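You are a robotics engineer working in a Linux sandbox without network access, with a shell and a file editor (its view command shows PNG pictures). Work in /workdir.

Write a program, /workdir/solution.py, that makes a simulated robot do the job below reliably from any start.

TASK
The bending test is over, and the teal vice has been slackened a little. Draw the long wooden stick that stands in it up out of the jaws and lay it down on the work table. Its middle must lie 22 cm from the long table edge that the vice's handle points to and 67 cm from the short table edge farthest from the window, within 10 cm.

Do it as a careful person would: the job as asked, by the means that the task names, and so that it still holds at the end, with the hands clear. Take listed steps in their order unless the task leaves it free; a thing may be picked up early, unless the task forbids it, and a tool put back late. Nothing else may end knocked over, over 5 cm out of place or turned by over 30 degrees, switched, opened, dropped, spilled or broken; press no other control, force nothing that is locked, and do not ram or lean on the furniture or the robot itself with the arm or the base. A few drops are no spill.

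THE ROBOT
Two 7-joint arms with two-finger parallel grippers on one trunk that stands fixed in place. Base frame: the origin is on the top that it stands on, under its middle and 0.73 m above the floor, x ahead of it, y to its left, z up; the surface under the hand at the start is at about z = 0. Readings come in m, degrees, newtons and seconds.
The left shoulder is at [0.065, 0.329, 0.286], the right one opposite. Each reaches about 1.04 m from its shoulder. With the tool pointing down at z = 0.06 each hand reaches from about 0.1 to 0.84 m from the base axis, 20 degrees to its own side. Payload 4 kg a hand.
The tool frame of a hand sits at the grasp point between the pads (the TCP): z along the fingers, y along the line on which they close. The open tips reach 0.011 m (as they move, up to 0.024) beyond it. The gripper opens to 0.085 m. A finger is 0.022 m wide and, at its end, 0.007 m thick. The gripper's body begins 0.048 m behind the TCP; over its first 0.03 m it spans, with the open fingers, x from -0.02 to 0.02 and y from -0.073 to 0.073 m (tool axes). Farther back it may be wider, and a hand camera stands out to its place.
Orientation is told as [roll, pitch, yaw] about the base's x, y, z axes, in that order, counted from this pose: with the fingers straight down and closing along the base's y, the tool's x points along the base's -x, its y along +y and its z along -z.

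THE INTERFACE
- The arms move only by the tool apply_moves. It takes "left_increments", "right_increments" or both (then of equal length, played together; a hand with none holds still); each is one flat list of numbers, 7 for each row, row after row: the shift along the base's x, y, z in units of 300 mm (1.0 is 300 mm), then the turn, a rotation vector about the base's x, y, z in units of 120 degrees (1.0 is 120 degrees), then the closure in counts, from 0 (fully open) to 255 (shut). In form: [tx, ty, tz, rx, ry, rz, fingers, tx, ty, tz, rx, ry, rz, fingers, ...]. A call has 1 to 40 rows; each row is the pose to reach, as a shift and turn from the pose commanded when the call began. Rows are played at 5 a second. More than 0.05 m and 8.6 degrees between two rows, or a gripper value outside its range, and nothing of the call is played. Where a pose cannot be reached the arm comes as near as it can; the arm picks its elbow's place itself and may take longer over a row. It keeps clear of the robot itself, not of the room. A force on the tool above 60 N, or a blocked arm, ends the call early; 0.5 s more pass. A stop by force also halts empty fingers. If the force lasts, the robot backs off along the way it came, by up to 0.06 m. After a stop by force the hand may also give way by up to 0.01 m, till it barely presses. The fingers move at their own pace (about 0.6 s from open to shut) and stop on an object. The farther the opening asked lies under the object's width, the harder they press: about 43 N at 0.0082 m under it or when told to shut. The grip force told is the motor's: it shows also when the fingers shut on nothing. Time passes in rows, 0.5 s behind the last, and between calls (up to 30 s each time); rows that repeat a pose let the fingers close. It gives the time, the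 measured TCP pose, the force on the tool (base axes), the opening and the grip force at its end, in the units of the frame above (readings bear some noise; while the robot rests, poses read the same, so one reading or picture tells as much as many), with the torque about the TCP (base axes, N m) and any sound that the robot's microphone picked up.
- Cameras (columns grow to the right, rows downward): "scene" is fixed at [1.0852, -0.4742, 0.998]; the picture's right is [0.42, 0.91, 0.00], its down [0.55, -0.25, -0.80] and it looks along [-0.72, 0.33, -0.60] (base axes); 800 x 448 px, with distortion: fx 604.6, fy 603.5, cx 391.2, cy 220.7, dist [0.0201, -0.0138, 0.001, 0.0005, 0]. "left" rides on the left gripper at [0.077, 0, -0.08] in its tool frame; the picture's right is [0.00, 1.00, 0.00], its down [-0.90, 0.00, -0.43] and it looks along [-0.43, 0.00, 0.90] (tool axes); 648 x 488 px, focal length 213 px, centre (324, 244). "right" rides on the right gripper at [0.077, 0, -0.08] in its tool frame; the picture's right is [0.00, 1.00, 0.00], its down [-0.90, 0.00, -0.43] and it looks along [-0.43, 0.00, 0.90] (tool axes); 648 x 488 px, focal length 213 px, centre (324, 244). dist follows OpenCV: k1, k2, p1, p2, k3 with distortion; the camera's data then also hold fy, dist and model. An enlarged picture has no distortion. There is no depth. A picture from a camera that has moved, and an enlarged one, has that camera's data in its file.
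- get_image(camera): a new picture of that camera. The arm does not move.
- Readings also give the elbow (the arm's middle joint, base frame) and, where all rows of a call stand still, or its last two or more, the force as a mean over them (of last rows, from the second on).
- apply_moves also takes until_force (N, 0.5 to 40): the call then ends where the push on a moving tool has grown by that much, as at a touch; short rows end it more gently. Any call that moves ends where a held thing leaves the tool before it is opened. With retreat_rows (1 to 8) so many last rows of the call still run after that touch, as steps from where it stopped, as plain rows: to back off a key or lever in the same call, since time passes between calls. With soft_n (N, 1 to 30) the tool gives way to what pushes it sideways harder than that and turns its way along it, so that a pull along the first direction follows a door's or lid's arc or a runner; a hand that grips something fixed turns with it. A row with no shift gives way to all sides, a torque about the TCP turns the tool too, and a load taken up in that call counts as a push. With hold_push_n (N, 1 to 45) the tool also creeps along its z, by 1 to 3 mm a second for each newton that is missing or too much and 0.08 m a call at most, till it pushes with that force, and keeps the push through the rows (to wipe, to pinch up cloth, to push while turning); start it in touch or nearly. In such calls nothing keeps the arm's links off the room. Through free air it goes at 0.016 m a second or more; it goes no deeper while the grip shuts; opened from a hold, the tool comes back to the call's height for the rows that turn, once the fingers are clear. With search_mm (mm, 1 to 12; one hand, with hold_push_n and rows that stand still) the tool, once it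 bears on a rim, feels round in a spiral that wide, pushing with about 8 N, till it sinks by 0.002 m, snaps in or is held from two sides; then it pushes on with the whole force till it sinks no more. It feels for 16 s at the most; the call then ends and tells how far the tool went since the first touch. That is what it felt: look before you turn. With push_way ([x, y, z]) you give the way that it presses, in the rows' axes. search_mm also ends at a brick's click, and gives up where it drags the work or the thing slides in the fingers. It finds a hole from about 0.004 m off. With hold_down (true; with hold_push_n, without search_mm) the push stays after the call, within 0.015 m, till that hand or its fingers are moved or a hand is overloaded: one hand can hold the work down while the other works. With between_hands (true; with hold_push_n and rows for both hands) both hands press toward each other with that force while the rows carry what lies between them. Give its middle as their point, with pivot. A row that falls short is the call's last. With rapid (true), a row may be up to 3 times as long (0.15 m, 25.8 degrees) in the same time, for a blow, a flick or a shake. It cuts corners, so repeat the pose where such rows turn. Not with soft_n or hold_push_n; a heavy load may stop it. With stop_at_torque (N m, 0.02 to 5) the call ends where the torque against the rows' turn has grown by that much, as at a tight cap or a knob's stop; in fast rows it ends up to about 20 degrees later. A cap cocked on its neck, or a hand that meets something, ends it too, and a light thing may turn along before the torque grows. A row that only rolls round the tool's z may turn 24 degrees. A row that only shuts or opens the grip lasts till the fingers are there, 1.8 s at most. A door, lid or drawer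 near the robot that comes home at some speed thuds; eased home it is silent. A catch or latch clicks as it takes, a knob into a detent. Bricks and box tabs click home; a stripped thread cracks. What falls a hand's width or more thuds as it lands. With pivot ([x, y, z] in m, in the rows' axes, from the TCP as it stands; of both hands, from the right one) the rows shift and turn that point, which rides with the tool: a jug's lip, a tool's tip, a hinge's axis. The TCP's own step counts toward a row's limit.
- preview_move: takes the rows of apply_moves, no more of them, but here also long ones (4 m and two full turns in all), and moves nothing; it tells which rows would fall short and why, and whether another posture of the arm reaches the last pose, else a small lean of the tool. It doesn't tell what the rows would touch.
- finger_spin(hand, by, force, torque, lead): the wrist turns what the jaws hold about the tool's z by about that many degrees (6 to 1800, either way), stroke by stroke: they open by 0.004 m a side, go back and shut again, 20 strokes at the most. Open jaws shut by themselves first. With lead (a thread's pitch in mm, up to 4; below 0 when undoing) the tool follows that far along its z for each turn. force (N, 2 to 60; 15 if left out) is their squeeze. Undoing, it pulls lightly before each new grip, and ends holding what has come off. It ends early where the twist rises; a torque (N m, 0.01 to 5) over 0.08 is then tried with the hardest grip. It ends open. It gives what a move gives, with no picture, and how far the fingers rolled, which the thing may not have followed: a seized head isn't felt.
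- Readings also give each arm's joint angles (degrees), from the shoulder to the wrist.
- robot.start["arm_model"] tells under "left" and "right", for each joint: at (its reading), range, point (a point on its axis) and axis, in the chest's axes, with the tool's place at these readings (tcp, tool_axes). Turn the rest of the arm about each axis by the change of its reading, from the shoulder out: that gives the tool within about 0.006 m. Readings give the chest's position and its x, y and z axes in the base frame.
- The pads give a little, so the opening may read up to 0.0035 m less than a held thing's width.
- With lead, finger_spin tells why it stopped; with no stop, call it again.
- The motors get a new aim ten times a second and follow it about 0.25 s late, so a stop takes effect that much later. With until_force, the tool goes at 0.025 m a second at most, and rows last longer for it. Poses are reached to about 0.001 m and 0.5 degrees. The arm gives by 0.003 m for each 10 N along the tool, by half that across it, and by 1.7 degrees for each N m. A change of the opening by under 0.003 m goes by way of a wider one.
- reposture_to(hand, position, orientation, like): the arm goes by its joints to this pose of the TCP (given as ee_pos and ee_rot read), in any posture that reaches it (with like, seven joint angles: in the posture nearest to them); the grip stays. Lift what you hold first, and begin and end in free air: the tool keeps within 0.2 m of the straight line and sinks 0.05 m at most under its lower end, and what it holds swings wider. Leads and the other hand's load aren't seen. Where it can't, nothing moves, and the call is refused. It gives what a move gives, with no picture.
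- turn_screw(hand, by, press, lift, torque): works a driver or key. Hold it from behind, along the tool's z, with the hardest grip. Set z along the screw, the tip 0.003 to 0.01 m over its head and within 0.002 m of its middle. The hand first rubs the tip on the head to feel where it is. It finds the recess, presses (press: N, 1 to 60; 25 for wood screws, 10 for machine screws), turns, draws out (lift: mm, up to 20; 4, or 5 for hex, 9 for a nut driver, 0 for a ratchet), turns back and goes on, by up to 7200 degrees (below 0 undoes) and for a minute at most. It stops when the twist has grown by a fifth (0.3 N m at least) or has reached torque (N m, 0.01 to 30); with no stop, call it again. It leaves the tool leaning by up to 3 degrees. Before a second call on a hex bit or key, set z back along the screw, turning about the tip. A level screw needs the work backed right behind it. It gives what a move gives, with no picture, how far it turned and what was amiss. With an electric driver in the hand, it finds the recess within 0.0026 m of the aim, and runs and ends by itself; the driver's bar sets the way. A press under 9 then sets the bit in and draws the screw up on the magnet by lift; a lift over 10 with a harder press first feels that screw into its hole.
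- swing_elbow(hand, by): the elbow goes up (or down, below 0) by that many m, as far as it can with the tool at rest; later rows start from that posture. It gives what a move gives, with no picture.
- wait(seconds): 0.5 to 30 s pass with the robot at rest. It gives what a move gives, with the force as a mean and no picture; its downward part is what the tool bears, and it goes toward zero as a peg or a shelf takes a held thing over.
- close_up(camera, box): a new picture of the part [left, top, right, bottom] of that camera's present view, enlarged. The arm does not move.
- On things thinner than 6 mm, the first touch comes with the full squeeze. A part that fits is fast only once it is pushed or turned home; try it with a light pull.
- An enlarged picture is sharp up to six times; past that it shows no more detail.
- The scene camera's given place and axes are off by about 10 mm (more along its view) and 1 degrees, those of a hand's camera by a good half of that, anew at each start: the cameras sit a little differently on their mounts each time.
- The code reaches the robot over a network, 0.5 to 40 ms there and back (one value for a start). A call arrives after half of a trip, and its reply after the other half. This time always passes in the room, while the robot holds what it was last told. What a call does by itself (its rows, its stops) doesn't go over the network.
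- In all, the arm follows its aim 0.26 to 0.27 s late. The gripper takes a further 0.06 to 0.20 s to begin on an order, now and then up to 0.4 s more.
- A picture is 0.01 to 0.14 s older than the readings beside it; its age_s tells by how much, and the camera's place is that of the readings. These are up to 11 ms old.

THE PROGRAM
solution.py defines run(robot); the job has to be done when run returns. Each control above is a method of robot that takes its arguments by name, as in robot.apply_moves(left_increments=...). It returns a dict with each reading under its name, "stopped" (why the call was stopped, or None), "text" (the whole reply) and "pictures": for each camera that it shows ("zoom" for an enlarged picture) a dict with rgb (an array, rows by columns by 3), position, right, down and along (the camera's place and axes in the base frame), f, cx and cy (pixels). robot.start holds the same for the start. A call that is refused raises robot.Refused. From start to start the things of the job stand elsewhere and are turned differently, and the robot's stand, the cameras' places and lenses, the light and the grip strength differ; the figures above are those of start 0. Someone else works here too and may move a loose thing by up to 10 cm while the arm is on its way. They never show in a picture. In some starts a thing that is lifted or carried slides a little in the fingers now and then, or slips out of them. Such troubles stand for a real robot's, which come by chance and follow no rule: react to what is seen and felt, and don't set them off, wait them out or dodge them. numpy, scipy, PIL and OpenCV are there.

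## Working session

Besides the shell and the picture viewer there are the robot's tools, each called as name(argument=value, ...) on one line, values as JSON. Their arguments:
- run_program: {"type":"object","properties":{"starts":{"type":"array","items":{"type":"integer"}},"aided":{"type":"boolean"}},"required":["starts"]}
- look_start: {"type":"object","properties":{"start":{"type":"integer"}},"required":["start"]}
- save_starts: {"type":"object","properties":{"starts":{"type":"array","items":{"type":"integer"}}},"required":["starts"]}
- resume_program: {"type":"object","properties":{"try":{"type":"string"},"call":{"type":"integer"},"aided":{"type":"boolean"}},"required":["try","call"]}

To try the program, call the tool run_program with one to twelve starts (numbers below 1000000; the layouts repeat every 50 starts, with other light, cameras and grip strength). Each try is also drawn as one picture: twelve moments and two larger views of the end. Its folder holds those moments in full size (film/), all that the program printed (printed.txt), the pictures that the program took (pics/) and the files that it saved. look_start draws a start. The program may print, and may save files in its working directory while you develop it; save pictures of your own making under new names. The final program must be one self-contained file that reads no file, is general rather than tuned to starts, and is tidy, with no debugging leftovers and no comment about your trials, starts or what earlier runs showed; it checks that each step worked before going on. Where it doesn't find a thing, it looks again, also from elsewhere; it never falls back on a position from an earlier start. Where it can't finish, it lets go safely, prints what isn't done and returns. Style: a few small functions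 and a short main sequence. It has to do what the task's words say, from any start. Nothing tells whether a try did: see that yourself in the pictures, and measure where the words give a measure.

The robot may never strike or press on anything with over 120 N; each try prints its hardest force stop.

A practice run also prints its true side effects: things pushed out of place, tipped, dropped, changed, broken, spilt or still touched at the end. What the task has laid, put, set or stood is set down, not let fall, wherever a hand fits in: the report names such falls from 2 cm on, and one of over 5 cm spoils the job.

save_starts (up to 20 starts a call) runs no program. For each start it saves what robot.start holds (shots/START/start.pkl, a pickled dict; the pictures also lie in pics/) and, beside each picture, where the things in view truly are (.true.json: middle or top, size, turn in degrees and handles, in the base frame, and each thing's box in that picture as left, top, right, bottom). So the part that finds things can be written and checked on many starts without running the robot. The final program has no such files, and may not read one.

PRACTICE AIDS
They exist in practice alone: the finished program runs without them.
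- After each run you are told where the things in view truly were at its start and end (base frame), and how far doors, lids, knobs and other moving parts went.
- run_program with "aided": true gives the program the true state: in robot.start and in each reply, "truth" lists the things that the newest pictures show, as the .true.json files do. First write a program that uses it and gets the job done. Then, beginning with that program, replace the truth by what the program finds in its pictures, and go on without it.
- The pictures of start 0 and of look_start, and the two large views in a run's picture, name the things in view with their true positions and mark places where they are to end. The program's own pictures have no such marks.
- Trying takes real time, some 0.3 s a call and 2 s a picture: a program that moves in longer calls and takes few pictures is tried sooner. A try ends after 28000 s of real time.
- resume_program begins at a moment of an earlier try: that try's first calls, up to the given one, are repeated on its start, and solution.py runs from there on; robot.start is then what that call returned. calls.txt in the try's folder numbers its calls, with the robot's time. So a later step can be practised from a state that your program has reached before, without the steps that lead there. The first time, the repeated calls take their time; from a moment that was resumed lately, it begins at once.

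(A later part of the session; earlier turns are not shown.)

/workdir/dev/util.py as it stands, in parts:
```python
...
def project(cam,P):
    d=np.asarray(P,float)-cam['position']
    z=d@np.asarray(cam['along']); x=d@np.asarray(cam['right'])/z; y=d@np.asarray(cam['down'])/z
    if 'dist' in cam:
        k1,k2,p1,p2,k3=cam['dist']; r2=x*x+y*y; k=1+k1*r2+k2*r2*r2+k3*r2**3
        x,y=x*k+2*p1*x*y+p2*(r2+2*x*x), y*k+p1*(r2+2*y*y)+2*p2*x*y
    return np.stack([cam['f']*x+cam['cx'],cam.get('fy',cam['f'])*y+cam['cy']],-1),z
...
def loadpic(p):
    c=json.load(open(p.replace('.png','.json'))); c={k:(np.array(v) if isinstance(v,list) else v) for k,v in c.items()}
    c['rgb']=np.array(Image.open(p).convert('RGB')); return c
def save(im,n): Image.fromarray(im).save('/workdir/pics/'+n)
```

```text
truly, at the start (base frame, m): long wooden stick middle [0.335, 0.272, 0.308], turned 0.0 degrees; work table top [0.285, -0.14, 0.0], turned 0.0 degrees; long wooden stick middle [0.335, 0.272, 0.531], turned to -0.0 degrees (shut 0.0, open 100.0); long wooden stick middle [0.335, 0.272, 0.475], turned to -0.0 degrees (shut 0.0, open 100.0); long wooden stick middle [0.335, 0.272, 0.587], turned to 0.0 degrees (shut 0.0, open 100.0); long wooden stick middle [0.335, 0.272, 0.419], turned to -0.0 degrees (shut 0.0, open 100.0); long wooden stick middle [0.335, 0.272, 0.363], turned to -0.0 degrees (shut 0.0, open 100.0); long wooden stick middle [0.335, 0.272, 0.252], turned to 0.0 degrees (shut 0.0, open 100.0); long wooden stick middle [0.334, 0.272, 0.196], turned to 0.0 degrees (shut 0.0, open 100.0); long wooden stick middle [0.334, 0.272, 0.14], turned to 0.0 degrees (shut 0.0, open 100.0); pine block middle [0.4, 0.02, 0.019], turned 0.0 degrees; long wooden stick middle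 [0.334, 0.272, 0.084], turned to 0.0 degrees (shut 0.0, open 100.0); spare wooden stick middle [0.591, 0.049, 0.003], turned to -0.0 degrees (shut 0.0, open 100.0); spare wooden stick middle [0.589, -0.006, 0.003], turned to -0.0 degrees (shut 0.0, open 100.0)
truly, at the end (base frame, m): long wooden stick middle [0.146, -0.043, 0.005], turned 0.0 degrees; work table top [0.285, -0.14, 0.0], turned 0.0 degrees; long wooden stick middle [0.147, -0.099, 0.005], turned to -0.0 degrees (shut 0.0, open 100.0); pencil middle [0.23, -0.14, 0.004], turned 84.0 degrees; long wooden stick middle [0.147, -0.155, 0.005], turned to -0.0 degrees (shut 0.0, open 100.0); stick offcut middle [0.26, -0.01, 0.003], turned 20.0 degrees; long wooden stick middle [0.146, 0.013, 0.005], turned to 0.0 degrees (shut 0.0, open 100.0); stick offcut middle [0.32, -0.045, 0.003], turned -15.0 degrees; long wooden stick middle [0.147, -0.211, 0.005], turned to -0.0 degrees (shut 0.0, open 100.0); stick offcut middle [0.29, 0.035, 0.003], turned 5.0 degrees; long wooden stick middle [0.146, 0.069, 0.005], turned to 0.0 degrees (shut 0.0, open 100.0); tape measure middle [0.4, -0.15, 0.033], turned 30.0 degrees; long wooden stick middle [0.147, -0.267, 0.005], turned to -0.0 degrees (shut 0.0, open 100.0); pine block middle [0.4, 0.02, 0.019], turned 0.0 degrees; long wooden stick middle [0.146, 0.124, 0.005], turned to 0.0 degrees (shut 0.0, open 100.0); short wooden stick middle [0.125, 0.416, 0.003], turned to 0.0 degrees (shut 0.0, open 100.0)
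truly, parts that move: long wooden stick turns from 0 (shut) to 100 (open) degrees: -0 at the start, -0 to -0 on the way, 0 at the end; long wooden stick turns from 0 (shut) to 100 (open) degrees: -0 at the start, -0 to -0 on the way, 0 at the end; long wooden stick turns from 0 (shut) to 100 (open) degrees: 0 at the start, 0 to 0 on the way, 0 at the end; long wooden stick turns from 0 (shut) to 100 (open) degrees: -0 at the start, -0 to -0 on the way, 0 at the end; long wooden stick turns from 0 (shut) to 100 (open) degrees: -0 at the start, -0 to -0 on the way, 0 at the end; long wooden stick turns from 0 (shut) to 100 (open) degrees: 0 at the start, 0 to 0 on the way, 0 at the end; long wooden stick turns from 0 (shut) to 100 (open) degrees: 0 at the start, 0 to 0 on the way, 0 at the end; long wooden stick turns from 0 (shut) to 100 (open) degrees: 0 at the start, 0 to 0 on the way, 0 at the end

start 8: the program ran to its end; ended at 39 s after 29 calls; force stops 0; side effects: none; picture: runs/004_start8/film.png
truly, at the start (base frame, m): long wooden stick middle [0.285, 0.272, 0.308], turned 0.0 degrees; work table top [0.235, -0.14, 0.0], turned 0.0 degrees; long wooden stick middle [0.285, 0.272, 0.475], turned to -0.0 degrees (shut 0.0, open 100.0); long wooden stick middle [0.285, 0.272, 0.419], turned to -0.0 degrees (shut 0.0, open 100.0); long wooden stick middle [0.285, 0.272, 0.531], turned to -0.0 degrees (shut 0.0, open 100.0); long wooden stick middle [0.285, 0.272, 0.363], turned to -0.0 degrees (shut 0.0, open 100.0); long wooden stick middle [0.285, 0.272, 0.587], turned to 0.0 degrees (shut 0.0, open 100.0); long wooden stick middle [0.285, 0.272, 0.252], turned to 0.0 degrees (shut 0.0, open 100.0); long wooden stick middle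 [0.284, 0.272, 0.196], turned to 0.0 degrees (shut 0.0, open 100.0); long wooden stick middle [0.284, 0.272, 0.14], turned to 0.0 degrees (shut 0.0, open 100.0); long wooden stick middle [0.284, 0.272, 0.084], turned to 0.0 degrees (shut 0.0, open 100.0); pine block middle [0.35, 0.02, 0.019], turned 0.0 degrees; vice jaw middle [0.26, 0.294, 0.047], slid to 0.0065 (shut 0.0, open 0.036); stick offcut middle [0.24, 0.035, 0.003], turned 5.0 degrees; vice handle middle [0.201, 0.294, 0.05], turned to 780.0 degrees (shut 0.0, open 4368.0); stick offcut middle [0.27, -0.045, 0.003], turned -15.0 degrees
truly, at the end (base frame, m): long wooden stick middle [0.145, -0.042, 0.005], turned 0.0 degrees; work table top [0.235, -0.14, 0.0], turned 0.0 degrees; long wooden stick middle [0.145, -0.098, 0.005], turned to 0.0 degrees (shut 0.0, open 100.0); pencil middle [0.18, -0.14, 0.004], turned 84.0 degrees; stick offcut middle [0.21, -0.01, 0.003], turned 20.0 degrees; long wooden stick middle [0.146, -0.154, 0.005], turned to 0.0 degrees (shut 0.0, open 100.0); stick offcut middle [0.27, -0.045, 0.003], turned -15.0 degrees; long wooden stick middle [0.145, 0.014, 0.005], turned to -0.0 degrees (shut 0.0, open 100.0); tape measure middle [0.35, -0.15, 0.033], turned 30.0 degrees; stick offcut middle [0.24, 0.035, 0.003], turned 5.0 degrees; long wooden stick middle [0.146, -0.209, 0.005], turned to 0.0 degrees (shut 0.0, open 100.0); long wooden stick middle [0.145, 0.07, 0.005], turned to -0.0 degrees (shut 0.0, open 100.0); pine block middle [0.35, 0.02, 0.019], turned 0.0 degrees; long wooden stick middle [0.146, -0.265, 0.005], turned to 0.0 degrees (shut 0.0, open 100.0); long wooden stick middle [0.145, 0.126, 0.005], turned to -0.0 degrees (shut 0.0, open 100.0)
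truly, parts that move: long wooden stick turns from 0 (shut) to 100 (open) degrees: -0 at the start, -0 to -0 on the way, -0 at the end; long wooden stick turns from 0 (shut) to 100 (open) degrees: -0 at the start, -0 to -0 on the way, -0 at the end; long wooden stick turns from 0 (shut) to 100 (open) degrees: -0 at the start, -0 to -0 on the way, -0 at the end; long wooden stick turns from 0 (shut) to 100 (open) degrees: -0 at the start, -0 to -0 on the way, -0 at the end; long wooden stick turns from 0 (shut) to 100 (open) degrees: 0 at the start, 0 to 0 on the way, -0 at the end; long wooden stick turns from 0 (shut) to 100 (open) degrees: 0 at the start, 0 to 0 on the way, -0 at the end; long wooden stick turns from 0 (shut) to 100 (open) degrees: 0 at the start, 0 to 0 on the way, -0 at the end; long wooden stick turns from 0 (shut) to 100 (open) degrees: 0 at the start, 0 to 0 on the way, 0 at the end

start 9: the program ran to its end; ended at 41 s after 29 calls; force stops 0; side effects: none; picture: runs/004_start9/film.png
truly, at the start (base frame, m): long wooden stick middle [0.335, 0.272, 0.308], turned 0.0 degrees; work table top [0.285, -0.14, 0.0], turned 0.0 degrees; long wooden stick middle [0.335, 0.272, 0.475], turned to -0.0 degrees (shut 0.0, open 100.0); long wooden stick middle [0.335, 0.272, 0.419], turned to -0.0 degrees (shut 0.0, open 100.0); long wooden stick middle [0.335, 0.272, 0.531], turned to -0.0 degrees (shut 0.0, open 100.0); long wooden stick middle [0.335, 0.272, 0.363], turned to -0.0 degrees (shut 0.0, open 100.0); long wooden stick middle [0.335, 0.272, 0.587], turned to 0.0 degrees (shut 0.0, open 100.0); long wooden stick middle [0.335, 0.272, 0.252], turned to 0.0 degrees (shut 0.0, open 100.0); long wooden stick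 middle [0.334, 0.272, 0.196], turned to 0.0 degrees (shut 0.0, open 100.0); long wooden stick middle [0.334, 0.272, 0.14], turned to 0.0 degrees (shut 0.0, open 100.0); long wooden stick middle [0.334, 0.272, 0.084], turned to 0.0 degrees (shut 0.0, open 100.0); vice handle middle [0.251, 0.294, 0.05], turned to 780.0 degrees (shut 0.0, open 4368.0); vice jaw middle [0.31, 0.294, 0.047], slid to 0.0065 (shut 0.0, open 0.036); long wooden stick middle [0.334, 0.272, 0.028], turned to 0.0 degrees (shut 0.0, open 100.0)
truly, at the end (base frame, m): long wooden stick middle [0.144, -0.041, 0.005], turned 0.0 degrees; work table top [0.285, -0.14, 0.0], turned 0.0 degrees; long wooden stick middle [0.144, -0.097, 0.005], turned to -0.0 degrees (shut 0.0, open 100.0); pencil middle [0.23, -0.14, 0.004], turned 84.0 degrees; long wooden stick middle [0.144, -0.153, 0.005], turned to -0.0 degrees (shut 0.0, open 100.0); long wooden stick middle [0.144, 0.015, 0.005], turned to 0.0 degrees (shut 0.0, open 100.0); stick offcut middle [0.26, -0.01, 0.003], turned 20.0 degrees; long wooden stick middle [0.144, -0.209, 0.005], turned to 0.0 degrees (shut 0.0, open 100.0); stick offcut middle [0.32, -0.045, 0.003], turned -15.0 degrees; stick offcut middle [0.29, 0.035, 0.003], turned 5.0 degrees; long wooden stick middle [0.144, 0.071, 0.005], turned to 0.0 degrees (shut 0.0, open 100.0); tape measure middle [0.4, -0.15, 0.033], turned 30.0 degrees; long wooden stick middle [0.144, -0.265, 0.005], turned to 0.0 degrees (shut 0.0, open 100.0); short wooden stick middle [0.19, 0.533, 0.003], turned -57.0 degrees; short wooden stick middle [0.223, 0.483, 0.003], turned to -0.0 degrees (shut 0.0, open 100.0); short wooden stick middle [0.157, 0.583, 0.003], turned to 0.0 degrees (shut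 0.0, open 100.0)
truly, parts that move: long wooden stick turns from 0 (shut) to 100 (open) degrees: -0 at the start, -0 to -0 on the way, -0 at the end; long wooden stick turns from 0 (shut) to 100 (open) degrees: -0 at the start, -0 to -0 on the way, -0 at the end; long wooden stick turns from 0 (shut) to 100 (open) degrees: -0 at the start, -0 to -0 on the way, -0 at the end; long wooden stick turns from 0 (shut) to 100 (open) degrees: -0 at the start, -0 to -0 on the way, -0 at the end; long wooden stick turns from 0 (shut) to 100 (open) degrees: 0 at the start, 0 to 0 on the way, 0 at the end; long wooden stick turns from 0 (shut) to 100 (open) degrees: 0 at the start, 0 to 0 on the way, 0 at the end; long wooden stick turns from 0 (shut) to 100 (open) degrees: 0 at the start, 0 to 0 on the way, 0 at the end; long wooden stick turns from 0 (shut) to 100 (open) degrees: 0 at the start, 0 to 0.1 on the way, 0.1 at the end

start 13: the program ran to its end; ended at 42 s after 29 calls; force stops 0; side effects: none; picture: runs/004_start13/film.png
truly, at the start (base frame, m): long wooden stick middle [0.335, 0.272, 0.308], turned 0.0 degrees; work table top [0.285, -0.14, 0.0], turned 0.0 degrees; long wooden stick middle [0.335, 0.272, 0.531], turned to -0.0 degrees (shut 0.0, open 100.0); long wooden stick middle [0.335, 0.272, 0.475], turned to -0.0 degrees (shut 0.0, open 100.0); long wooden stick middle [0.335, 0.272, 0.587], turned to 0.0 degrees (shut 0.0, open 100.0); long wooden stick middle [0.335, 0.272, 0.419], turned to -0.0 degrees (shut 0.0, open 100.0); long wooden stick middle [0.335, 0.272, 0.363], turned to -0.0 degrees (shut 0.0, open 100.0); long wooden stick middle [0.335, 0.272, 0.252], turned to 0.0 degrees (shut 0.0, open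 100.0); long wooden stick middle [0.334, 0.272, 0.196], turned to 0.0 degrees (shut 0.0, open 100.0); long wooden stick middle [0.334, 0.272, 0.14], turned to 0.0 degrees (shut 0.0, open 100.0); pine block middle [0.4, 0.02, 0.019], turned 0.0 degrees; tape measure middle [0.4, -0.15, 0.033], turned 30.0 degrees; spare wooden stick middle [0.589, -0.006, 0.003], turned to -0.0 degrees (shut 0.0, open 100.0); spare wooden stick middle [0.591, 0.049, 0.003], turned to -0.0 degrees (shut 0.0, open 100.0); long wooden stick middle [0.334, 0.272, 0.084], turned to 0.0 degrees (shut 0.0, open 100.0); spare wooden stick middle [0.588, -0.062, 0.003], turned to -0.0 degrees (shut 0.0, open 100.0)
truly, at the end (base frame, m): long wooden stick middle [0.144, -0.041, 0.005], turned 0.0 degrees; work table top [0.285, -0.14, 0.0], turned 0.0 degrees; long wooden stick middle [0.144, -0.097, 0.005], turned to 0.0 degrees (shut 0.0, open 100.0); pencil middle [0.23, -0.14, 0.004], turned 84.0 degrees; long wooden stick middle [0.144, -0.153, 0.005], turned to 0.0 degrees (shut 0.0, open 100.0); stick offcut middle [0.26, -0.01, 0.003], turned 20.0 degrees; long wooden stick middle [0.144, 0.015, 0.005], turned to -0.0 degrees (shut 0.0, open 100.0); stick offcut middle [0.32, -0.045, 0.003], turned -15.0 degrees; long wooden stick middle [0.144, -0.209, 0.005], turned to 0.0 degrees (shut 0.0, open 100.0); stick offcut middle [0.29, 0.035, 0.003], turned 5.0 degrees; long wooden stick middle [0.144, 0.071, 0.005], turned to -0.0 degrees (shut 0.0, open 100.0); tape measure middle [0.4, -0.15, 0.033], turned 30.0 degrees; long wooden stick middle [0.144, -0.265, 0.005], turned to 0.0 degrees (shut 0.0, open 100.0); pine block middle [0.4, 0.02, 0.019], turned 0.0 degrees; long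 wooden stick middle [0.144, 0.127, 0.005], turned to -0.0 degrees (shut 0.0, open 100.0); short wooden stick middle [0.223, 0.545, 0.003], turned to -0.0 degrees (shut 0.0, open 100.0)
truly, parts that move: long wooden stick turns from 0 (shut) to 100 (open) degrees: -0 at the start, -0 to -0 on the way, 0 at the end; long wooden stick turns from 0 (shut) to 100 (open) degrees: -0 at the start, -0 to -0 on the way, 0 at the end; long wooden stick turns from 0 (shut) to 100 (open) degrees: 0 at the start, 0 to 0 on the way, 0 at the end; long wooden stick turns from 0 (shut) to 100 (open) degrees: -0 at the start, -0 to -0 on the way, 0 at the end; long wooden stick turns from 0 (shut) to 100 (open) degrees: -0 at the start, -0 to -0 on the way, 0 at the end; long wooden stick turns from 0 (shut) to 100 (open) degrees: 0 at the start, 0 to 0 on the way, 0 at the end; long wooden stick turns from 0 (shut) to 100 (open) degrees: 0 at the start, 0 to 0 on the way, 0 at the end; long wooden stick turns from 0 (shut) to 100 (open) degrees: 0 at the start, 0 to 0 on the way, 0 at the end

start 17: the program ran to its end; ended at 40 s after 29 calls; force stops 0; side effects: none; picture: runs/004_start17/film.png
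truly, at the start (base frame, m): long wooden stick middle [0.335, 0.322, 0.308], turned 0.0 degrees; work table top [0.285, -0.09, 0.0], turned 0.0 degrees; long wooden stick middle [0.335, 0.322, 0.475], turned to -0.0 degrees (shut 0.0, open 100.0); long wooden stick middle [0.335, 0.322, 0.419], turned to -0.0 degrees (shut 0.0, open 100.0); long wooden stick middle [0.335, 0.322, 0.531], turned to -0.0 degrees (shut 0.0, open 100.0); long wooden stick middle [0.335, 0.322, 0.363], turned to -0.0 degrees (shut 0.0, open 100.0); long wooden stick middle [0.335, 0.322, 0.587], turned to 0.0 degrees (shut 0.0, open 100.0); long wooden stick middle [0.335, 0.322, 0.252], turned to 0.0 degrees (shut 0.0, open 100.0); long wooden stick middle [0.334, 0.322, 0.196], turned to 0.0 degrees (shut 0.0, open 100.0); long wooden stick middle [0.334, 0.322, 0.14], turned to 0.0 degrees (shut 0.0, open 100.0); long wooden stick middle [0.334, 0.322, 0.084], turned to 0.0 degrees (shut 0.0, open 100.0); pine block middle [0.4, 0.07, 0.019], turned 0.0 degrees; vice jaw middle [0.31, 0.344, 0.047], slid to 0.0065 (shut 0.0, open 0.036); stick offcut middle [0.32, 0.005, 0.003], turned -15.0 degrees; stick offcut middle [0.29, 0.085, 0.003], turned 5.0 degrees; tape measure middle [0.4, -0.1, 0.033], turned 30.0 degrees
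truly, at the end (base frame, m): long wooden stick middle [0.147, 0.009, 0.005], turned 0.0 degrees; work table top [0.285, -0.09, 0.0], turned 0.0 degrees; pencil middle [0.23, -0.09, 0.004], turned 84.0 degrees; long wooden stick middle [0.147, -0.103, 0.005], turned to -0.0 degrees (shut 0.0, open 100.0); long wooden stick middle [0.147, -0.047, 0.005], turned to -0.0 degrees (shut 0.0, open 100.0); long wooden stick middle [0.148, -0.159, 0.005], turned to -0.0 degrees (shut 0.0, open 100.0); long wooden stick middle [0.148, -0.214, 0.005], turned to -0.0 degrees (shut 0.0, open 100.0); stick offcut middle [0.26, 0.04, 0.003], turned 20.0 degrees; long wooden stick middle [0.147, 0.065, 0.005], turned to 0.0 degrees (shut 0.0, open 100.0); tape measure middle [0.4, -0.1, 0.033], turned 30.0 degrees; stick offcut middle [0.32, 0.005, 0.003], turned -15.0 degrees; long wooden stick middle [0.148, -0.27, 0.005], turned to -0.0 degrees (shut 0.0, open 100.0); stick offcut middle [0.29, 0.085, 0.003], turned 5.0 degrees; long wooden stick middle [0.147, 0.121, 0.005], turned to 0.0 degrees (shut 0.0, open 100.0)
truly, parts that move: long wooden stick turns from 0 (shut) to 100 (open) degrees: -0 at the start, -0 to -0 on the way, -0 at the end; long wooden stick turns from 0 (shut) to 100 (open) degrees: -0 at the start, -0 to -0 on the way, -0 at the end; long wooden stick turns from 0 (shut) to 100 (open) degrees: -0 at the start, -0 to -0 on the way, -0 at the end; long wooden stick turns from 0 (shut) to 100 (open) degrees: -0 at the start, -0 to -0 on the way, -0 at the end; long wooden stick turns from 0 (shut) to 100 (open) degrees: 0 at the start, 0 to 0 on the way, 0 at the end; long wooden stick turns from 0 (shut) to 100 (open) degrees: 0 at the start, 0 to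 0 on the way, 0 at the end; long wooden stick turns from 0 (shut) to 100 (open) degrees: 0 at the start, 0 to 0 on the way, 0 at the end; long wooden stick turns from 0 (shut) to 100 (open) degrees: 0 at the start, 0 to 0 on the way, -0 at the end

start 18: the program ran to its end; ended at 41 s after 29 calls; force stops 0; side effects: none; picture: runs/004_start18/film.png
truly, at the start (base frame, m): long wooden stick middle [0.335, 0.272, 0.308], turned 0.0 degrees; work table top [0.285, -0.14, 0.0], turned 0.0 degrees; long wooden stick middle [0.335, 0.272, 0.475], turned to -0.0 degrees (shut 0.0, open 100.0); long wooden stick middle [0.335, 0.272, 0.419], turned to -0.0 degrees (shut 0.0, open 100.0); long wooden stick middle [0.335, 0.272, 0.531], turned to -0.0 degrees (shut 0.0, open 100.0); long wooden stick middle [0.335, 0.272, 0.363], turned to -0.0 degrees (shut 0.0, open 100.0); long wooden stick middle [0.335, 0.272, 0.587], turned to 0.0 degrees (shut 0.0, open 100.0); long wooden stick middle [0.335, 0.272, 0.252], turned to 0.0 degrees (shut 0.0, open 100.0); long wooden stick middle [0.334, 0.272, 0.196], turned to 0.0 degrees (shut 0.0, open 100.0); long wooden stick middle [0.334, 0.272, 0.14], turned to 0.0 degrees (shut 0.0, open 100.0); long wooden stick middle [0.334, 0.272, 0.084], turned to 0.0 degrees (shut 0.0, open 100.0); pine block middle [0.4, 0.02, 0.019], turned 0.0 degrees; vice handle middle [0.251, 0.294, 0.05], turned to 780.0 degrees (shut 0.0, open 4368.0); vice jaw middle [0.31, 0.294, 0.047], slid to 0.0065 (shut 0.0, open 0.036); long wooden stick middle [0.334, 0.272, 0.028], turned to 0.0 degrees (shut 0.0, open 100.0); spare wooden stick middle [0.591, 0.049, 0.003], turned to -0.0 degrees (shut 0.0, open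 100.0)
truly, at the end (base frame, m): long wooden stick middle [0.145, -0.041, 0.005], turned 0.0 degrees; work table top [0.285, -0.14, 0.0], turned 0.0 degrees; long wooden stick middle [0.145, -0.097, 0.005], turned to -0.0 degrees (shut 0.0, open 100.0); pencil middle [0.23, -0.14, 0.004], turned 84.0 degrees; long wooden stick middle [0.145, -0.153, 0.005], turned to -0.0 degrees (shut 0.0, open 100.0); stick offcut middle [0.26, -0.01, 0.003], turned 20.0 degrees; long wooden stick middle [0.145, 0.015, 0.005], turned to 0.0 degrees (shut 0.0, open 100.0); long wooden stick middle [0.145, -0.209, 0.005], turned to -0.0 degrees (shut 0.0, open 100.0); stick offcut middle [0.32, -0.045, 0.003], turned -15.0 degrees; stick offcut middle [0.29, 0.035, 0.003], turned 5.0 degrees; long wooden stick middle [0.145, 0.071, 0.005], turned to 0.0 degrees (shut 0.0, open 100.0); tape measure middle [0.4, -0.15, 0.033], turned 30.0 degrees; long wooden stick middle [0.145, -0.265, 0.005], turned to -0.0 degrees (shut 0.0, open 100.0); short wooden stick middle [0.09, 0.452, 0.003], turned to -0.0 degrees (shut 0.0, open 100.0); short wooden stick middle [0.057, 0.502, 0.003], turned -57.0 degrees; pine block middle [0.4, 0.02, 0.019], turned 0.0 degrees
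truly, parts that move: long wooden stick turns from 0 (shut) to 100 (open) degrees: -0 at the start, -0 to -0 on the way, -0 at the end; long wooden stick turns from 0 (shut) to 100 (open) degrees: -0 at the start, -0 to -0 on the way, -0 at the end; long wooden stick turns from 0 (shut) to 100 (open) degrees: -0 at the start, -0 to -0 on the way, -0 at the end; long wooden stick turns from 0 (shut) to 100 (open) degrees: -0 at the start, -0 to -0 on the way, 0 at the end; long wooden stick turns from 0 (shut) to 100 (open) degrees: 0 at the start, 0 to 0 on the way, 0 at the end; long wooden stick turns from 0 (shut) to 100 (open) degrees: 0 at the start, 0 to 0 on the way, -0 at the end; long wooden stick turns from 0 (shut) to 100 (open) degrees: 0 at the start, 0 to 0 on the way, -0 at the end; long wooden stick turns from 0 (shut) to 100 (open) degrees: 0 at the start, 0 to 0 on the way, 0 at the end
```

```bash
cd /workdir/runs; ls 004_start2 004_start2/pics | tr '\n' ' '; grep -v others 004_start2/log.txt | cut -c1-250; for d in 004_*; do echo $d $(grep -E "pic (held|up|flat|low)" $d/log.txt | sed -E 's/.*array\((\[[^]]*\]).*/\1/' | tr '\n' ' '); grep -E "^    \[" $d/log.txt | grep -v "force on the tool changed" | cut -c1-220; done
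```

```text
004_start2: calls.txt film film.png log.txt pics printed.txt solution.py  004_start2/pics: 000_left.json 000_left.png 000_right.json 000_right.png 000_scene.json 000_scene.png 002_left.json 002_left.png 005_right.json 005_right.png 007_right.json 007_right.png 011_right.json 011_right.png 014_right.json 014_right.png 016_right.json 016_right.png 018_right.json 018_right.png 020_right.json 020_right.png 023_right.json 023_right.png 025_right.json 025_right.png 028_right.json 028_right.png 034_right.json 034_right.png 035_scene.json 035_scene.png >> left [0.159 0.543 0.44 ] [0.1598, 0.5432, 0.44] [-0.2, 0.6, 0.1] [0.0, -0.02, -0.02] 0.0852 0.0 [-87.7, -10.4, -16.6, 90.7, -3.2, 99.4, -156.6] 4.0
   pic park left [(array([0.1708, 0.2121, 0.1128]), [0.285, 0.272, 0.308], 0.0, 0)]
>> right [ 0.36 -0.05  0.42] [0.3612, -0.0536, 0.4213] [0.0, -0.4, 0.3] [-0.02, -0.01, 0.02] 0.0852 0.2 [41.5, 13.1, -1.2, 70.5, 0.3, 96.2, 137.4] 5.6
   pic front right [(array([0.0766, 0.3252, 0.1142]), [0.285, 0.272, 0.308], 0.0, 0)]
>> right [ 0.19 -0.08  0.4 ] [0.1888, -0.078, 0.3991] [0.2, 0.0, 0.4] [-0.04, 0.01, 0.03] 0.0852 0.0 [44.5, 1.1, -7.2, 89.9, -10.1, 97.0, 128.1] 7.4
   pic rear right [(array([-0.116 ,  0.3494,  0.0673]), [0.285, 0.272, 0.308], 0.0, 0)]
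>> right [ 0.25 -0.1   0.42] [0.2494, -0.0986, 0.4205] [-0.2, -0.5, -0.3] [0.03, -0.02, -0.03] 0.0852 0.0 [40.9, -1.7, -8.9, 87.4, -0.5, 94.4, 39.9] 11.1
>> right [0.385 0.182 0.35 ] [0.3855, 0.1851, 0.351] [-0.5, 0.4, -0.4] [-0.02, -0.02, 0.01] 0.0852 0.1 [32.7, 35.0, 0.7, 118.0, -119.5, 76.4, 156.4] 14.9
   pic a right [(array([-0.0432, -0.1008,  0.0865]), [0.285, 0.272, 0.308], 0.0, 0)]
>> right [0.215 0.202 0.35 ] [0.2151, 0.1982, 0.3512] [0.8, 0.9, 0.3] [-0.02, 0.04, 0.01] 0.0852 0.1 [49.8, 28.4, -6.1, 138.9, -144.2, 78.0, 174.9] 16.9
   pic b right [(array([-0.0434,  0.0701,  0.0735]), [0.285, 0.272, 0.308], 0.0, 0)]
>> right [0.285 0.202 0.31 ] [0.2847, 0.2003, 0.3079] [0.6, 0.0, 0.6] [0.02, 0.02, 0.0] 0.0852 0.1 [42.9, 37.9, -1.8, 131.6, -133.6, 81.7, 173.3] 18.3
   pic c right [(array([0.0003, 0.0006, 0.0717]), [0.285, 0.272, 0.308], 0.0, 0)]
>> right [0.285 0.258 0.308] [0.2849, 0.2607, 0.3079] [0.2, 0.2, -0.9] [0.04, 0.05, 0.0] 0.0852 0.0 [50.9, 39.7, -0.6, 123.5, -140.2, 76.6, 169.7] 19.6
   pic in right [(array([0.0001, 0.0001, 0.0113]), [0.285, 0.272, 0.308], 0.0, 0)]
>> right [0.285 0.261 0.308] [0.2846, 0.2605, 0.3078] [0.8, 0.1, 0.7] [0.05, -0.02, 0.0] 0.0059 42.5 [50.8, 40.0, -0.7, 123.6, -140.4, 77.2, 169.9] 21.4
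   pic held right [(array([0.0011, 0.0004, 0.0115]), [0.285, 0.272, 0.309], 0.0, 0)]
>> right [0.285 0.26  0.438] [0.2866, 0.2613, 0.4375] [0.5, 0.2, 0.0] [0.0, 0.01, -0.01] 0.0059 42.4 [50.1, 21.9, -1.0, 117.2, -132.5, 59.3, 151.6] 23.7
   pic up right [(array([ 0.0005, -0.0005,  0.0117]), [0.286, 0.273, 0.438], 0.0, 0)]
>> right [ 0.25 -0.04  0.2 ] [0.2472, -0.0405, 0.1979] [-0.3, 0.8, 0.1] [-0.01, -0.03, 0.02] 0.0059 42.9 [67.5, 12.6, 12.4, 114.6, -2.9, 52.9, 36.3] 27.4
   pic flat right [(array([ 0.0005, -0.0003,  0.0119]), [0.247, -0.04, 0.186], 0.0, 90)]
>> right [ 0.145 -0.04   0.06 ] [0.1486, -0.039, 0.0615] [0.1, -0.2, -0.4] [0.0, 0.0, 0.0] 0.0059 42.7 [76.9, 26.3, 5.6, 131.9, -7.2, 22.1, 24.7] 29.1
   pic low right [(array([ 0.001 , -0.0006,  0.0115]), [0.148, -0.038, 0.05], 0.0, 90)]
>> right [ 0.145 -0.04   0.02 ] [0.1428, -0.0415, 0.0241] [-0.9, -0.9, 1.1] [-0.01, 0.01, 0.05] 0.0059 42.6 [75.8, 32.7, 3.1, 133.9, -8.4, 13.6, 24.9] 31.7
    ["stopped in row 9 (right hand): the force on the tool changed by as much as was asked; the commanded pose now lies on the row's line, as far along as the tool got"]
>> right [ 0.143 -0.042  0.024] [0.1434, -0.0409, 0.0243] [1.1, 1.0, 0.0] [-0.01, 0.0, 0.0] 0.0349 0.0 [76.4, 32.7, 3.5, 134.1, -8.1, 13.1, 24.9] 33.0
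>> right [ 0.25 -0.04  0.35] [0.2498, -0.0401, 0.3491] [-0.1, -0.1, 1.4] [-0.02, 0.0, -0.05] 0.0349 0.2 [68.2, 4.6, 12.8, 94.0, -1.0, 81.5, 34.7] 36.4
>> right [ 0.19 -0.08  0.4 ] [0.1905, -0.0791, 0.4008] [0.4, 0.0, -0.3] [0.01, -0.02, 0.01] 0.0853 0.1 [61.5, 0.5, 10.5, 90.3, -10.3, 97.3, 128.3] 40.1
   pic end right [(array([-0.043 ,  0.0383,  0.3963]), [0.144, -0.04, 0.005], 0.0, 90)]
   pic end scene [(array([-0.043 ,  0.0383,  0.3963]), [0.144, -0.04, 0.005], 0.0, 90)]
004_start1 [ 0.001 , -0.0002, 0.0134] [0.0011, 0.0001, 0.0133] [ 0.0007, -0.0004, 0.0135] [0.0007, 0.0001, 0.0139]
004_start13 [-0.0016, 0.0003, 0.013 ] [-0.0015, -0.0001, 0.0134] [-0.0014, 0.0002, 0.0131] [-0.0021, -0.0001, 0.0133]
004_start17 [-0.002 , 0.0002, 0.0124] [-0.0028, 0.0004, 0.0129] [-0.0029, -0.0003, 0.013 ] [-0.0028, -0.0002, 0.0123]
004_start18 [-0.001 , -0.0004, 0.0145] [-0.0018, 0.0003, 0.0138] [-0.0017, 0.0002, 0.0139] [-0.0011, 0.0003, 0.0143]
004_start2 [0.0011, 0.0004, 0.0115] [ 0.0005, -0.0005, 0.0117] [ 0.0005, -0.0003, 0.0119] [ 0.001 , -0.0006, 0.0115]
004_start3 [ 0.0009, -0.0004, 0.0144] [0.0007, 0.0003, 0.0149] [0.0002, 0. , 0.015 ] [0.0007, 0.0002, 0.0141]
004_start4 [-0.0016, -0.0005, 0.0133] [-0.0021, -0.0003, 0.0132] [-0.003 , -0.0002, 0.0142] [-0.0031, -0.0001, 0.0144]
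004_start5 [ 0.0013, -0.0003, 0.015 ] [ 0.0008, -0.0004, 0.0153] [0.0006, 0.0002, 0.0146] [0.0008, 0.0002, 0.0155]
004_start6 [0.0005, 0.0001, 0.0161] [0.0001, 0.0002, 0.0156] [0.0002, 0.0002, 0.0163] [ 0.0002, -0.0002, 0.0157]
004_start7 [0.0002, 0.0002, 0.0136] [-0.0022, -0.0005, 0.014 ] [-0.0022, 0.0004, 0.0146] [-0.0026, -0.0003, 0.0148]
004_start8 [-0.0009, 0.0005, 0.0137] [-0.0014, -0.0001, 0.0133] [-0.0011, -0. , 0.014 ] [-0.0009, -0.0001, 0.0135]
004_start9 [0.0004, 0.0001, 0.0144] [0.0002, 0.0005, 0.0141] [-0.0006, -0.0003, 0.0156] [-0.0006, -0.0007, 0.0154]
```

```bash
cd /workdir/dev; cat > mont.py <<'E'
import sys,glob
from PIL import Image
def mont(files,out,cols=3,scale=1.0):
    ims=[Image.open(f).convert('RGB') for f in files]
    w=max(i.width for i in ims); h=max(i.height for i in ims)
    m=Image.new('RGB',(w*cols,h*((len(ims)+cols-1)//cols)))
    for k,i in enumerate(ims): m.paste(i,((k%cols)*w,(k//cols)*h))
    m.resize((int(m.width*scale),int(m.height*scale)),Image.LANCZOS).save('/workdir/pics/'+out)
if __name__=='__main__': mont(sys.argv[4:],sys.argv[1],int(sys.argv[2]),float(sys.argv[3]))
E
python3 mont.py m.png 3 0.85 $(ls ../runs/004_start2/pics/*.png | grep -v -E "000_|scene")
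```

```text
(no output)
```

View /workdir/pics/m.png

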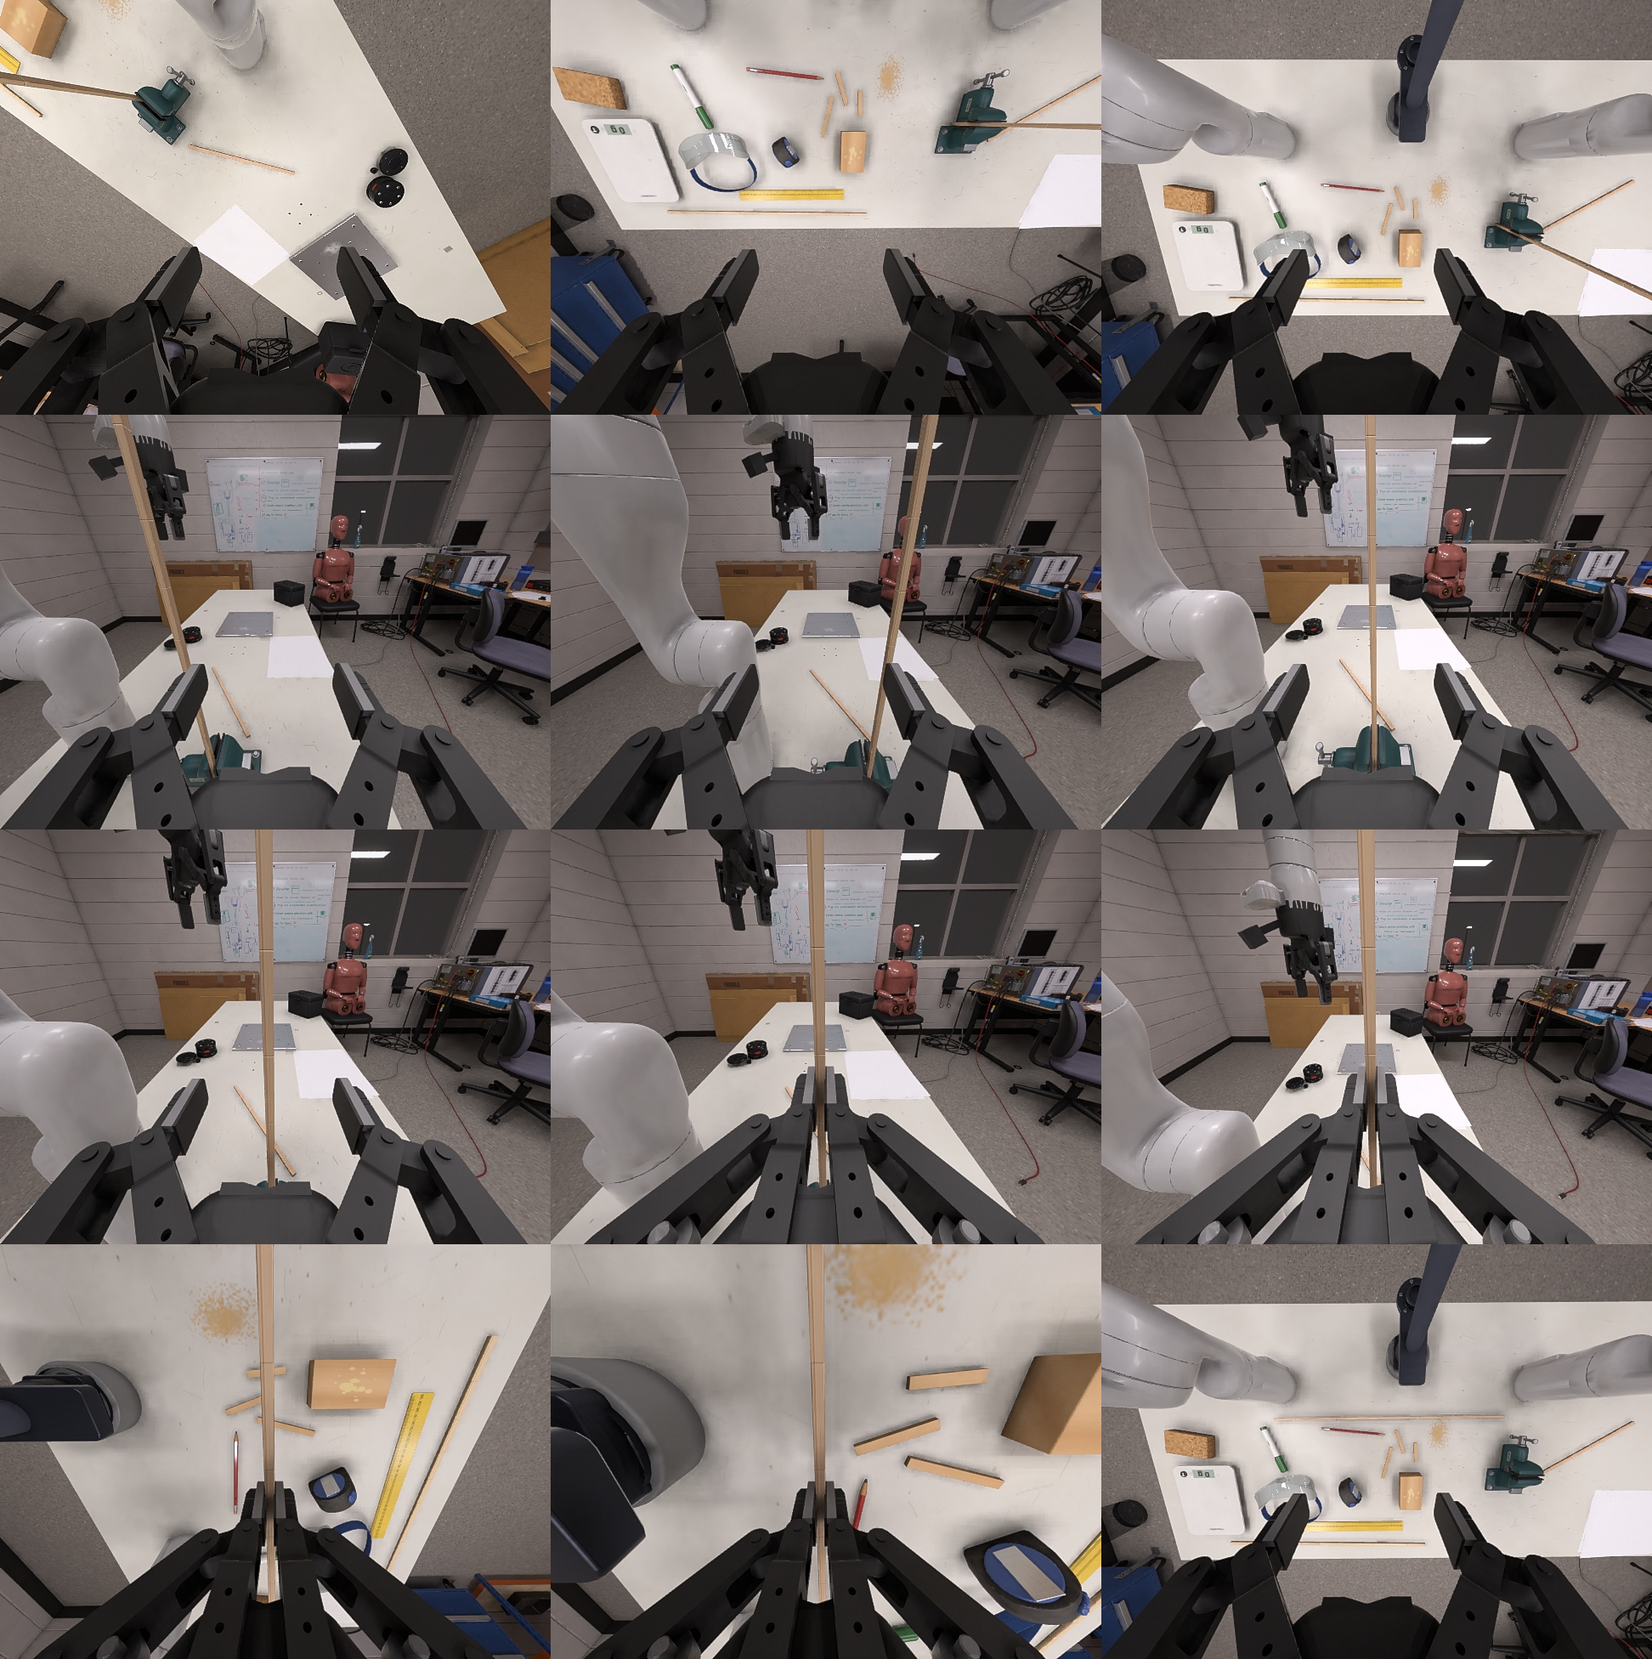

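```bash
cd /workdir/dev; cat > vis.py <<'E'
import cv2, numpy as np
from scipy import ndimage
UP = np.array([0.0, 0.0, 1.0])
def unit(v): return np.asarray(v, float) / np.linalg.norm(v)

def sample(pic, image, points):
    rays = points - pic['position']
    depth = np.maximum(rays @ pic['along'], 1e-6)
    u = pic['cx'] + pic['f'] * (rays @ pic['right']) / depth
    v = pic['cy'] + pic['f'] * (rays @ pic['down']) / depth
    values = cv2.remap(image.astype('f4'), np.clip(u,-9,9999).astype('f4'), np.clip(v,-9,9999).astype('f4'), cv2.INTER_LINEAR, borderValue=(np.nan,)*4)
    values[v > pic['cy'] + 0.14 * pic['f']] = np.nan
    return values

def balanced(pic):
    rgb = cv2.GaussianBlur(pic['rgb'].astype('f4'), (0, 0), 0.6) + 8
    grey = rgb.mean(2)
    return rgb / np.median(rgb[grey >= np.percentile(grey, 80)], axis=0)

def woodness(pic):
    r, g, b = np.log(balanced(pic)).transpose(2, 0, 1)
    return np.clip(np.minimum(r - b, 3 * (g - b)), 0, 0.5) * (r > g)

def sight(pic, a, b, reach):
    axis = unit(b - a)
    across = unit(np.cross(axis, (a + b) / 2 - pic['position']))
    t = np.linspace(0, 1, 80)[:, None, None]
    offsets = np.arange(-reach - 0.015, reach + 0.0155, 0.001)
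    best = (0, None)
    wood = woodness(pic)
    for lean in np.linspace(-reach, reach, 41):
        strip = sample(pic, wood, a + t * (b - a) + (offsets[:, None] + lean * (2 * t - 1)) * across)
        core = cv2.blur(strip, (7, 1)) if False else ndimage.convolve1d(strip, np.ones(7) / 7, axis=1)
        ridge = core[:, 15:-15] - np.maximum(core[:, :-30], core[:, 30:])
        seen = np.isfinite(ridge).sum(0)
        score = np.nansum(ridge, 0) / np.maximum(seen, 20)
        k = score.argmax()
        if score[k] > best[0]:
            s = offsets[15 + k]
            best = (score[k], a + (s - lean) * across, b + (s + lean) * across, seen[k])
    if best[1] is None: return None
    n = unit(np.cross(best[1] - pic['position'], best[2] - pic['position']))
    return n, pic['position'], best[0], best[3]
E
cat > t1.py <<'E'
from util import *; from vis import *
import glob,re,time
tags=['park','front','rear','a','b','c','in','held','up','flat','low','end','scene']
for d in sorted(glob.glob('../runs/004_*')):
    fs=sorted(f for f in glob.glob(d+'/pics/*.png') if '000_' not in f); P=dict(zip(tags,map(loadpic,fs))); P['r0']=loadpic(d+'/pics/000_right.png'); P['l0']=loadpic(d+'/pics/000_left.png')
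    S=np.array(eval(re.search(r'pic park.*?\]\), (\[.*?\])',open(d+'/log.txt').read()).group(1))); S[2]=0
    out={}
    for k in ('r0','l0','park','front','rear','a','b','c','in'):
        g=S+([0.02,0.02,0] if k in ('r0','l0','park','front','rear') else [0.004,0.004,0])
        out[k]=sight(P[k],g+0.1*UP,g+0.5*UP,0.06 if k in ('r0','l0','park','front','rear') else 0.025)
    def tri(ks,z=0.308):
        A=np.array([out[k][0] for k in ks]); b=np.array([out[k][0]@out[k][1] for k in ks])-A[:,2]*z
        return np.round((np.linalg.lstsq(A[:,:2],b,rcond=None)[0]-S[:2])*1000,1)
    print(d[-7:],' '.join('%s %.2f/%d'%(k,v[2],v[3]) if v else k+' -' for k,v in out.items()))
    print('     r0+rear',tri(['r0','rear']),'ab',tri(['a','b']),'ac',tri(['a','c']),'all',tri(['r0','rear','front','park','a','c']),'park+c',tri(['park','c']), 'lean',np.round([np.degrees(np.arcsin(out[k][0][2])) for k in ('r0','rear','a','b','c')],1))
E
time python3 t1.py
```

```text
_start1 r0 0.29/51 l0 0.19/58 park 0.30/23 front 0.28/33 rear 0.00/2 a 0.16/34 b 0.28/33 c 0.22/32 in 0.24/22
     r0+rear [ 17.6 127. ] ab [-8.2  3.1] ac [-6.8  0.8] all [-12.1  26.2] park+c [-7.3  8.8] lean [  0.  -15.1  -0.7   0.4   0. ]
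start13 r0 0.31/35 l0 0.34/48 park 0.35/19 front 0.30/33 rear - a 0.16/36 b 0.28/32 c 0.20/33 in 0.23/21Traceback (most recent call last):
  File "/workdir/dev/t1.py", line 15, in <module>
    print('     r0+rear',tri(['r0','rear']),'ab',tri(['a','b']),'ac',tri(['a','c']),'all',tri(['r0','rear','front','park','a','c']),'park+c',tri(['park','c']), 'lean',np.round([np.degrees(np.arcsin(out[k][0][2])) for k in ('r0','rear','a','b','c')],1))
                         ~~~^^^^^^^^^^^^^^^
  File "/workdir/dev/t1.py", line 12, in tri
    A=np.array([out[k][0] for k in ks]); b=np.array([out[k][0]@out[k][1] for k in ks])-A[:,2]*z
                ~~~~~~^^^
TypeError: 'NoneType' object is not subscriptable

real	0m3.271s
user	0m2.462s
sys	0m0.478s
```

```bash
cd /workdir/dev; python3 - <<'E'
s=open('vis.py').read()
s=s.replace("values[v > pic['cy'] + 0.14 * pic['f']] = np.nan","values[v - pic['cy'] > 0.12 * pic['f'] + 0.6 * abs(abs(u - pic['cx']) - 0.45 * pic['f'])] = np.nan")
open('vis.py','w').write(s)
E
time python3 t1.py
```

```text
_start1 r0 0.29/51 l0 0.20/62 park 0.30/23 front 0.28/33 rear 0.30/36 a 0.16/36 b 0.28/33 c 0.23/40 in 0.25/26
     r0+rear [-2.5 -1.4] ab [-7.3  5.5] ac [-7.1  5.1] all [-3.  -1.1] park+c [-7.3  8.8] lean [ 0.   0.  -0.4  0.4  0. ]
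start13 r0 0.31/35 l0 0.34/65 park 0.35/19 front 0.30/33 rear 0.33/25 a 0.16/37 b 0.28/32 c 0.22/42 in 0.24/26
     r0+rear [4.1 0.9] ab [-2.4 -0.4] ac [-0.9 -3. ] all [2.3 0.9] park+c [-1.   7.3] lean [ 0.9  0.9 -1.8  0.4 -0.4]
start17 r0 0.33/43 l0 0.24/72 park 0.27/36 front 0.28/28 rear 0.30/29 a 0.15/36 b 0.28/32 c 0.24/43 in 0.22/25
     r0+rear [10.3 -2.2] ab [-0.6  8.3] ac [1.2 5.2] all [ 7.6 -7.3] park+c [1.1 2.2] lean [ 0.   0.  -0.7 -0.7 -1.1]
start18 r0 0.30/42 l0 0.35/53 park 0.13/9 front 0.27/33 rear 0.28/35 a 0.15/37 b 0.27/32 c 0.24/42 in 0.22/25
     r0+rear [-1.2  4.8] ab [-0.9  2.9] ac [ 1.9 -2. ] all [ 0.2 15.9] park+c [ 2.3 23.3] lean [ 0.   0.  -1.4  0.4  0. ]
_start2 r0 0.33/28 l0 0.30/67 park 0.30/39 front 0.23/29 rear 0.31/35 a 0.17/36 b 0.29/32 c 0.22/43 in 0.24/25
     r0+rear [ 4.5 -2.1] ab [-2.5  6.7] ac [-4.2  9.5] all [ 2.6 -3. ] park+c [-4.   3.9] lean [0.  0.  1.1 0.4 0.4]
_start3 r0 0.27/43 l0 0.37/58 park 0.38/46 front 0.26/26 rear 0.28/30 a 0.14/36 b 0.27/32 c 0.25/42 in 0.24/26
     r0+rear [1.2 0.4] ab [-0.6 -5.6] ac [ 0.9 -8.1] all [1.  2.8] park+c [1.1 7.6] lean [ 0.   0.  -0.7  0.  -0.4]
_start4 r0 0.28/34 l0 0.31/47 park 0.32/39 front 0.27/24 rear 0.29/30 a 0.17/37 b 0.29/32 c 0.25/42 in 0.28/25
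     r0+rear [-1.3  2.3] ab [ 2.  -4.5] ac [ 3.8 -7.5] all [-0.4  0.6] park+c [ 3.8 -4.8] lean [-0.9 -0.9 -0.4  0.   0. ]
_start5 r0 0.29/38 l0 0.30/55 park 0.35/38 front 0.24/32 rear 0.25/34 a 0.18/37 b 0.27/31 c 0.22/42 in 0.24/26
     r0+rear [-5.6 -1.5] ab [-0.3 -2.3] ac [ 1.  -4.6] all [-3.8 -4.2] park+c [  1.  -11.4] lean [ 0.   0.  -0.4 -0.4 -0.4]
_start6 r0 0.28/34 l0 0.32/57 park 0.13/8 front 0.25/33 rear 0.30/36 a 0.17/37 b 0.28/32 c 0.23/41 in 0.24/26
     r0+rear [-0.9  1.5] ab [-0.2 -2.5] ac [ 1.9 -6. ] all [ 0.7 19.7] park+c [ 2.4 32.3] lean [ 0.   0.  -1.1  0.4  0. ]
_start7 r0 0.33/42 l0 0.33/50 park 0.34/41 front 0.30/33 rear 0.32/35 a 0.17/36 b 0.30/32 c 0.25/42 in 0.28/25
     r0+rear [-0.7 -5.9] ab [-3.8 -8. ] ac [-5.6 -5.3] all [-2.4 -7.3] park+c [-5.7 -2.8] lean [0.  0.  1.1 0.7 0.4]
_start8 r0 0.28/44 l0 0.21/64 park 0.22/30 front 0.26/28 rear 0.28/33 a 0.16/37 b 0.29/31 c 0.22/42 in 0.23/26
     r0+rear [-1. -3.] ab [-2.5  6.6] ac [-4.1  9.3] all [-1.2  0.3] park+c [-4.   3.5] lean [-0.9 -0.9  1.4  0.   0. ]
_start9 r0 0.30/51 l0 0.36/51 park 0.14/8 front 0.31/33 rear 0.34/29 a 0.16/37 b 0.29/31 c 0.22/42 in 0.24/26
     r0+rear [6.2 8.2] ab [-3.9  3.5] ac [-3.  2.] all [ 2.7 10.6] park+c [-3.8 24.7] lean [0.9 0.9 0.4 0.7 0.7]
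real	0m16.432s
user	0m11.638s
sys	0m1.131s
```

```bash
cd /workdir/dev; cat > t2.py <<'E'
from util import *
import glob
tags=['park','front','rear','a','b','c','in','held','up','flat','low','end','scene']
rows=[]
cam=dict(position=np.array([0.0767,0,-0.0793]),right=np.array([0,1.,0]),down=np.array([-0.903,0,-0.4295]),along=np.array([-0.4295,0,0.903]),f=212.7,cx=324,cy=244)
for d in sorted(glob.glob('../runs/004_*'))[:4]:
    fs=sorted(f for f in glob.glob(d+'/pics/*.png') if '000_' not in f); P=dict(zip(tags,map(loadpic,fs)))
    r=[]
    for im in (P['c']['rgb'],):
        c=cv2.resize(im[270:370,190:460],None,fx=6,fy=6,interpolation=cv2.INTER_CUBIC)
        for s in (-1,1):
          for x in (-.011,.011):
            for y in (.0425,.0495):
              for z in (.011,-.0265):
                uv,_=project(cam,[x,s*y,z]); cv2.circle(c,(int((uv[0]-190+.5)*6),int((uv[1]-270+.5)*6)),4,(255,0,0),-1)
        r.append(c)
    rows.append(np.hstack(r))
save(cv2.resize(np.vstack(rows),None,fx=.6,fy=.6,interpolation=cv2.INTER_AREA),'m.png')
E
python3 t2.py; cat ../runs/004_start1/pics/016_right.json
```

```text
{"position": [0.3371, 0.1241, 0.388], "right": [1.0, -0.0007, -0.0056], "down": [-0.0054, -0.4313, -0.9022], "along": [-0.0018, 0.9022, -0.4313], "f": 212.7, "cx": 324.0, "cy": 244.0, "age_s": 0.049}
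```

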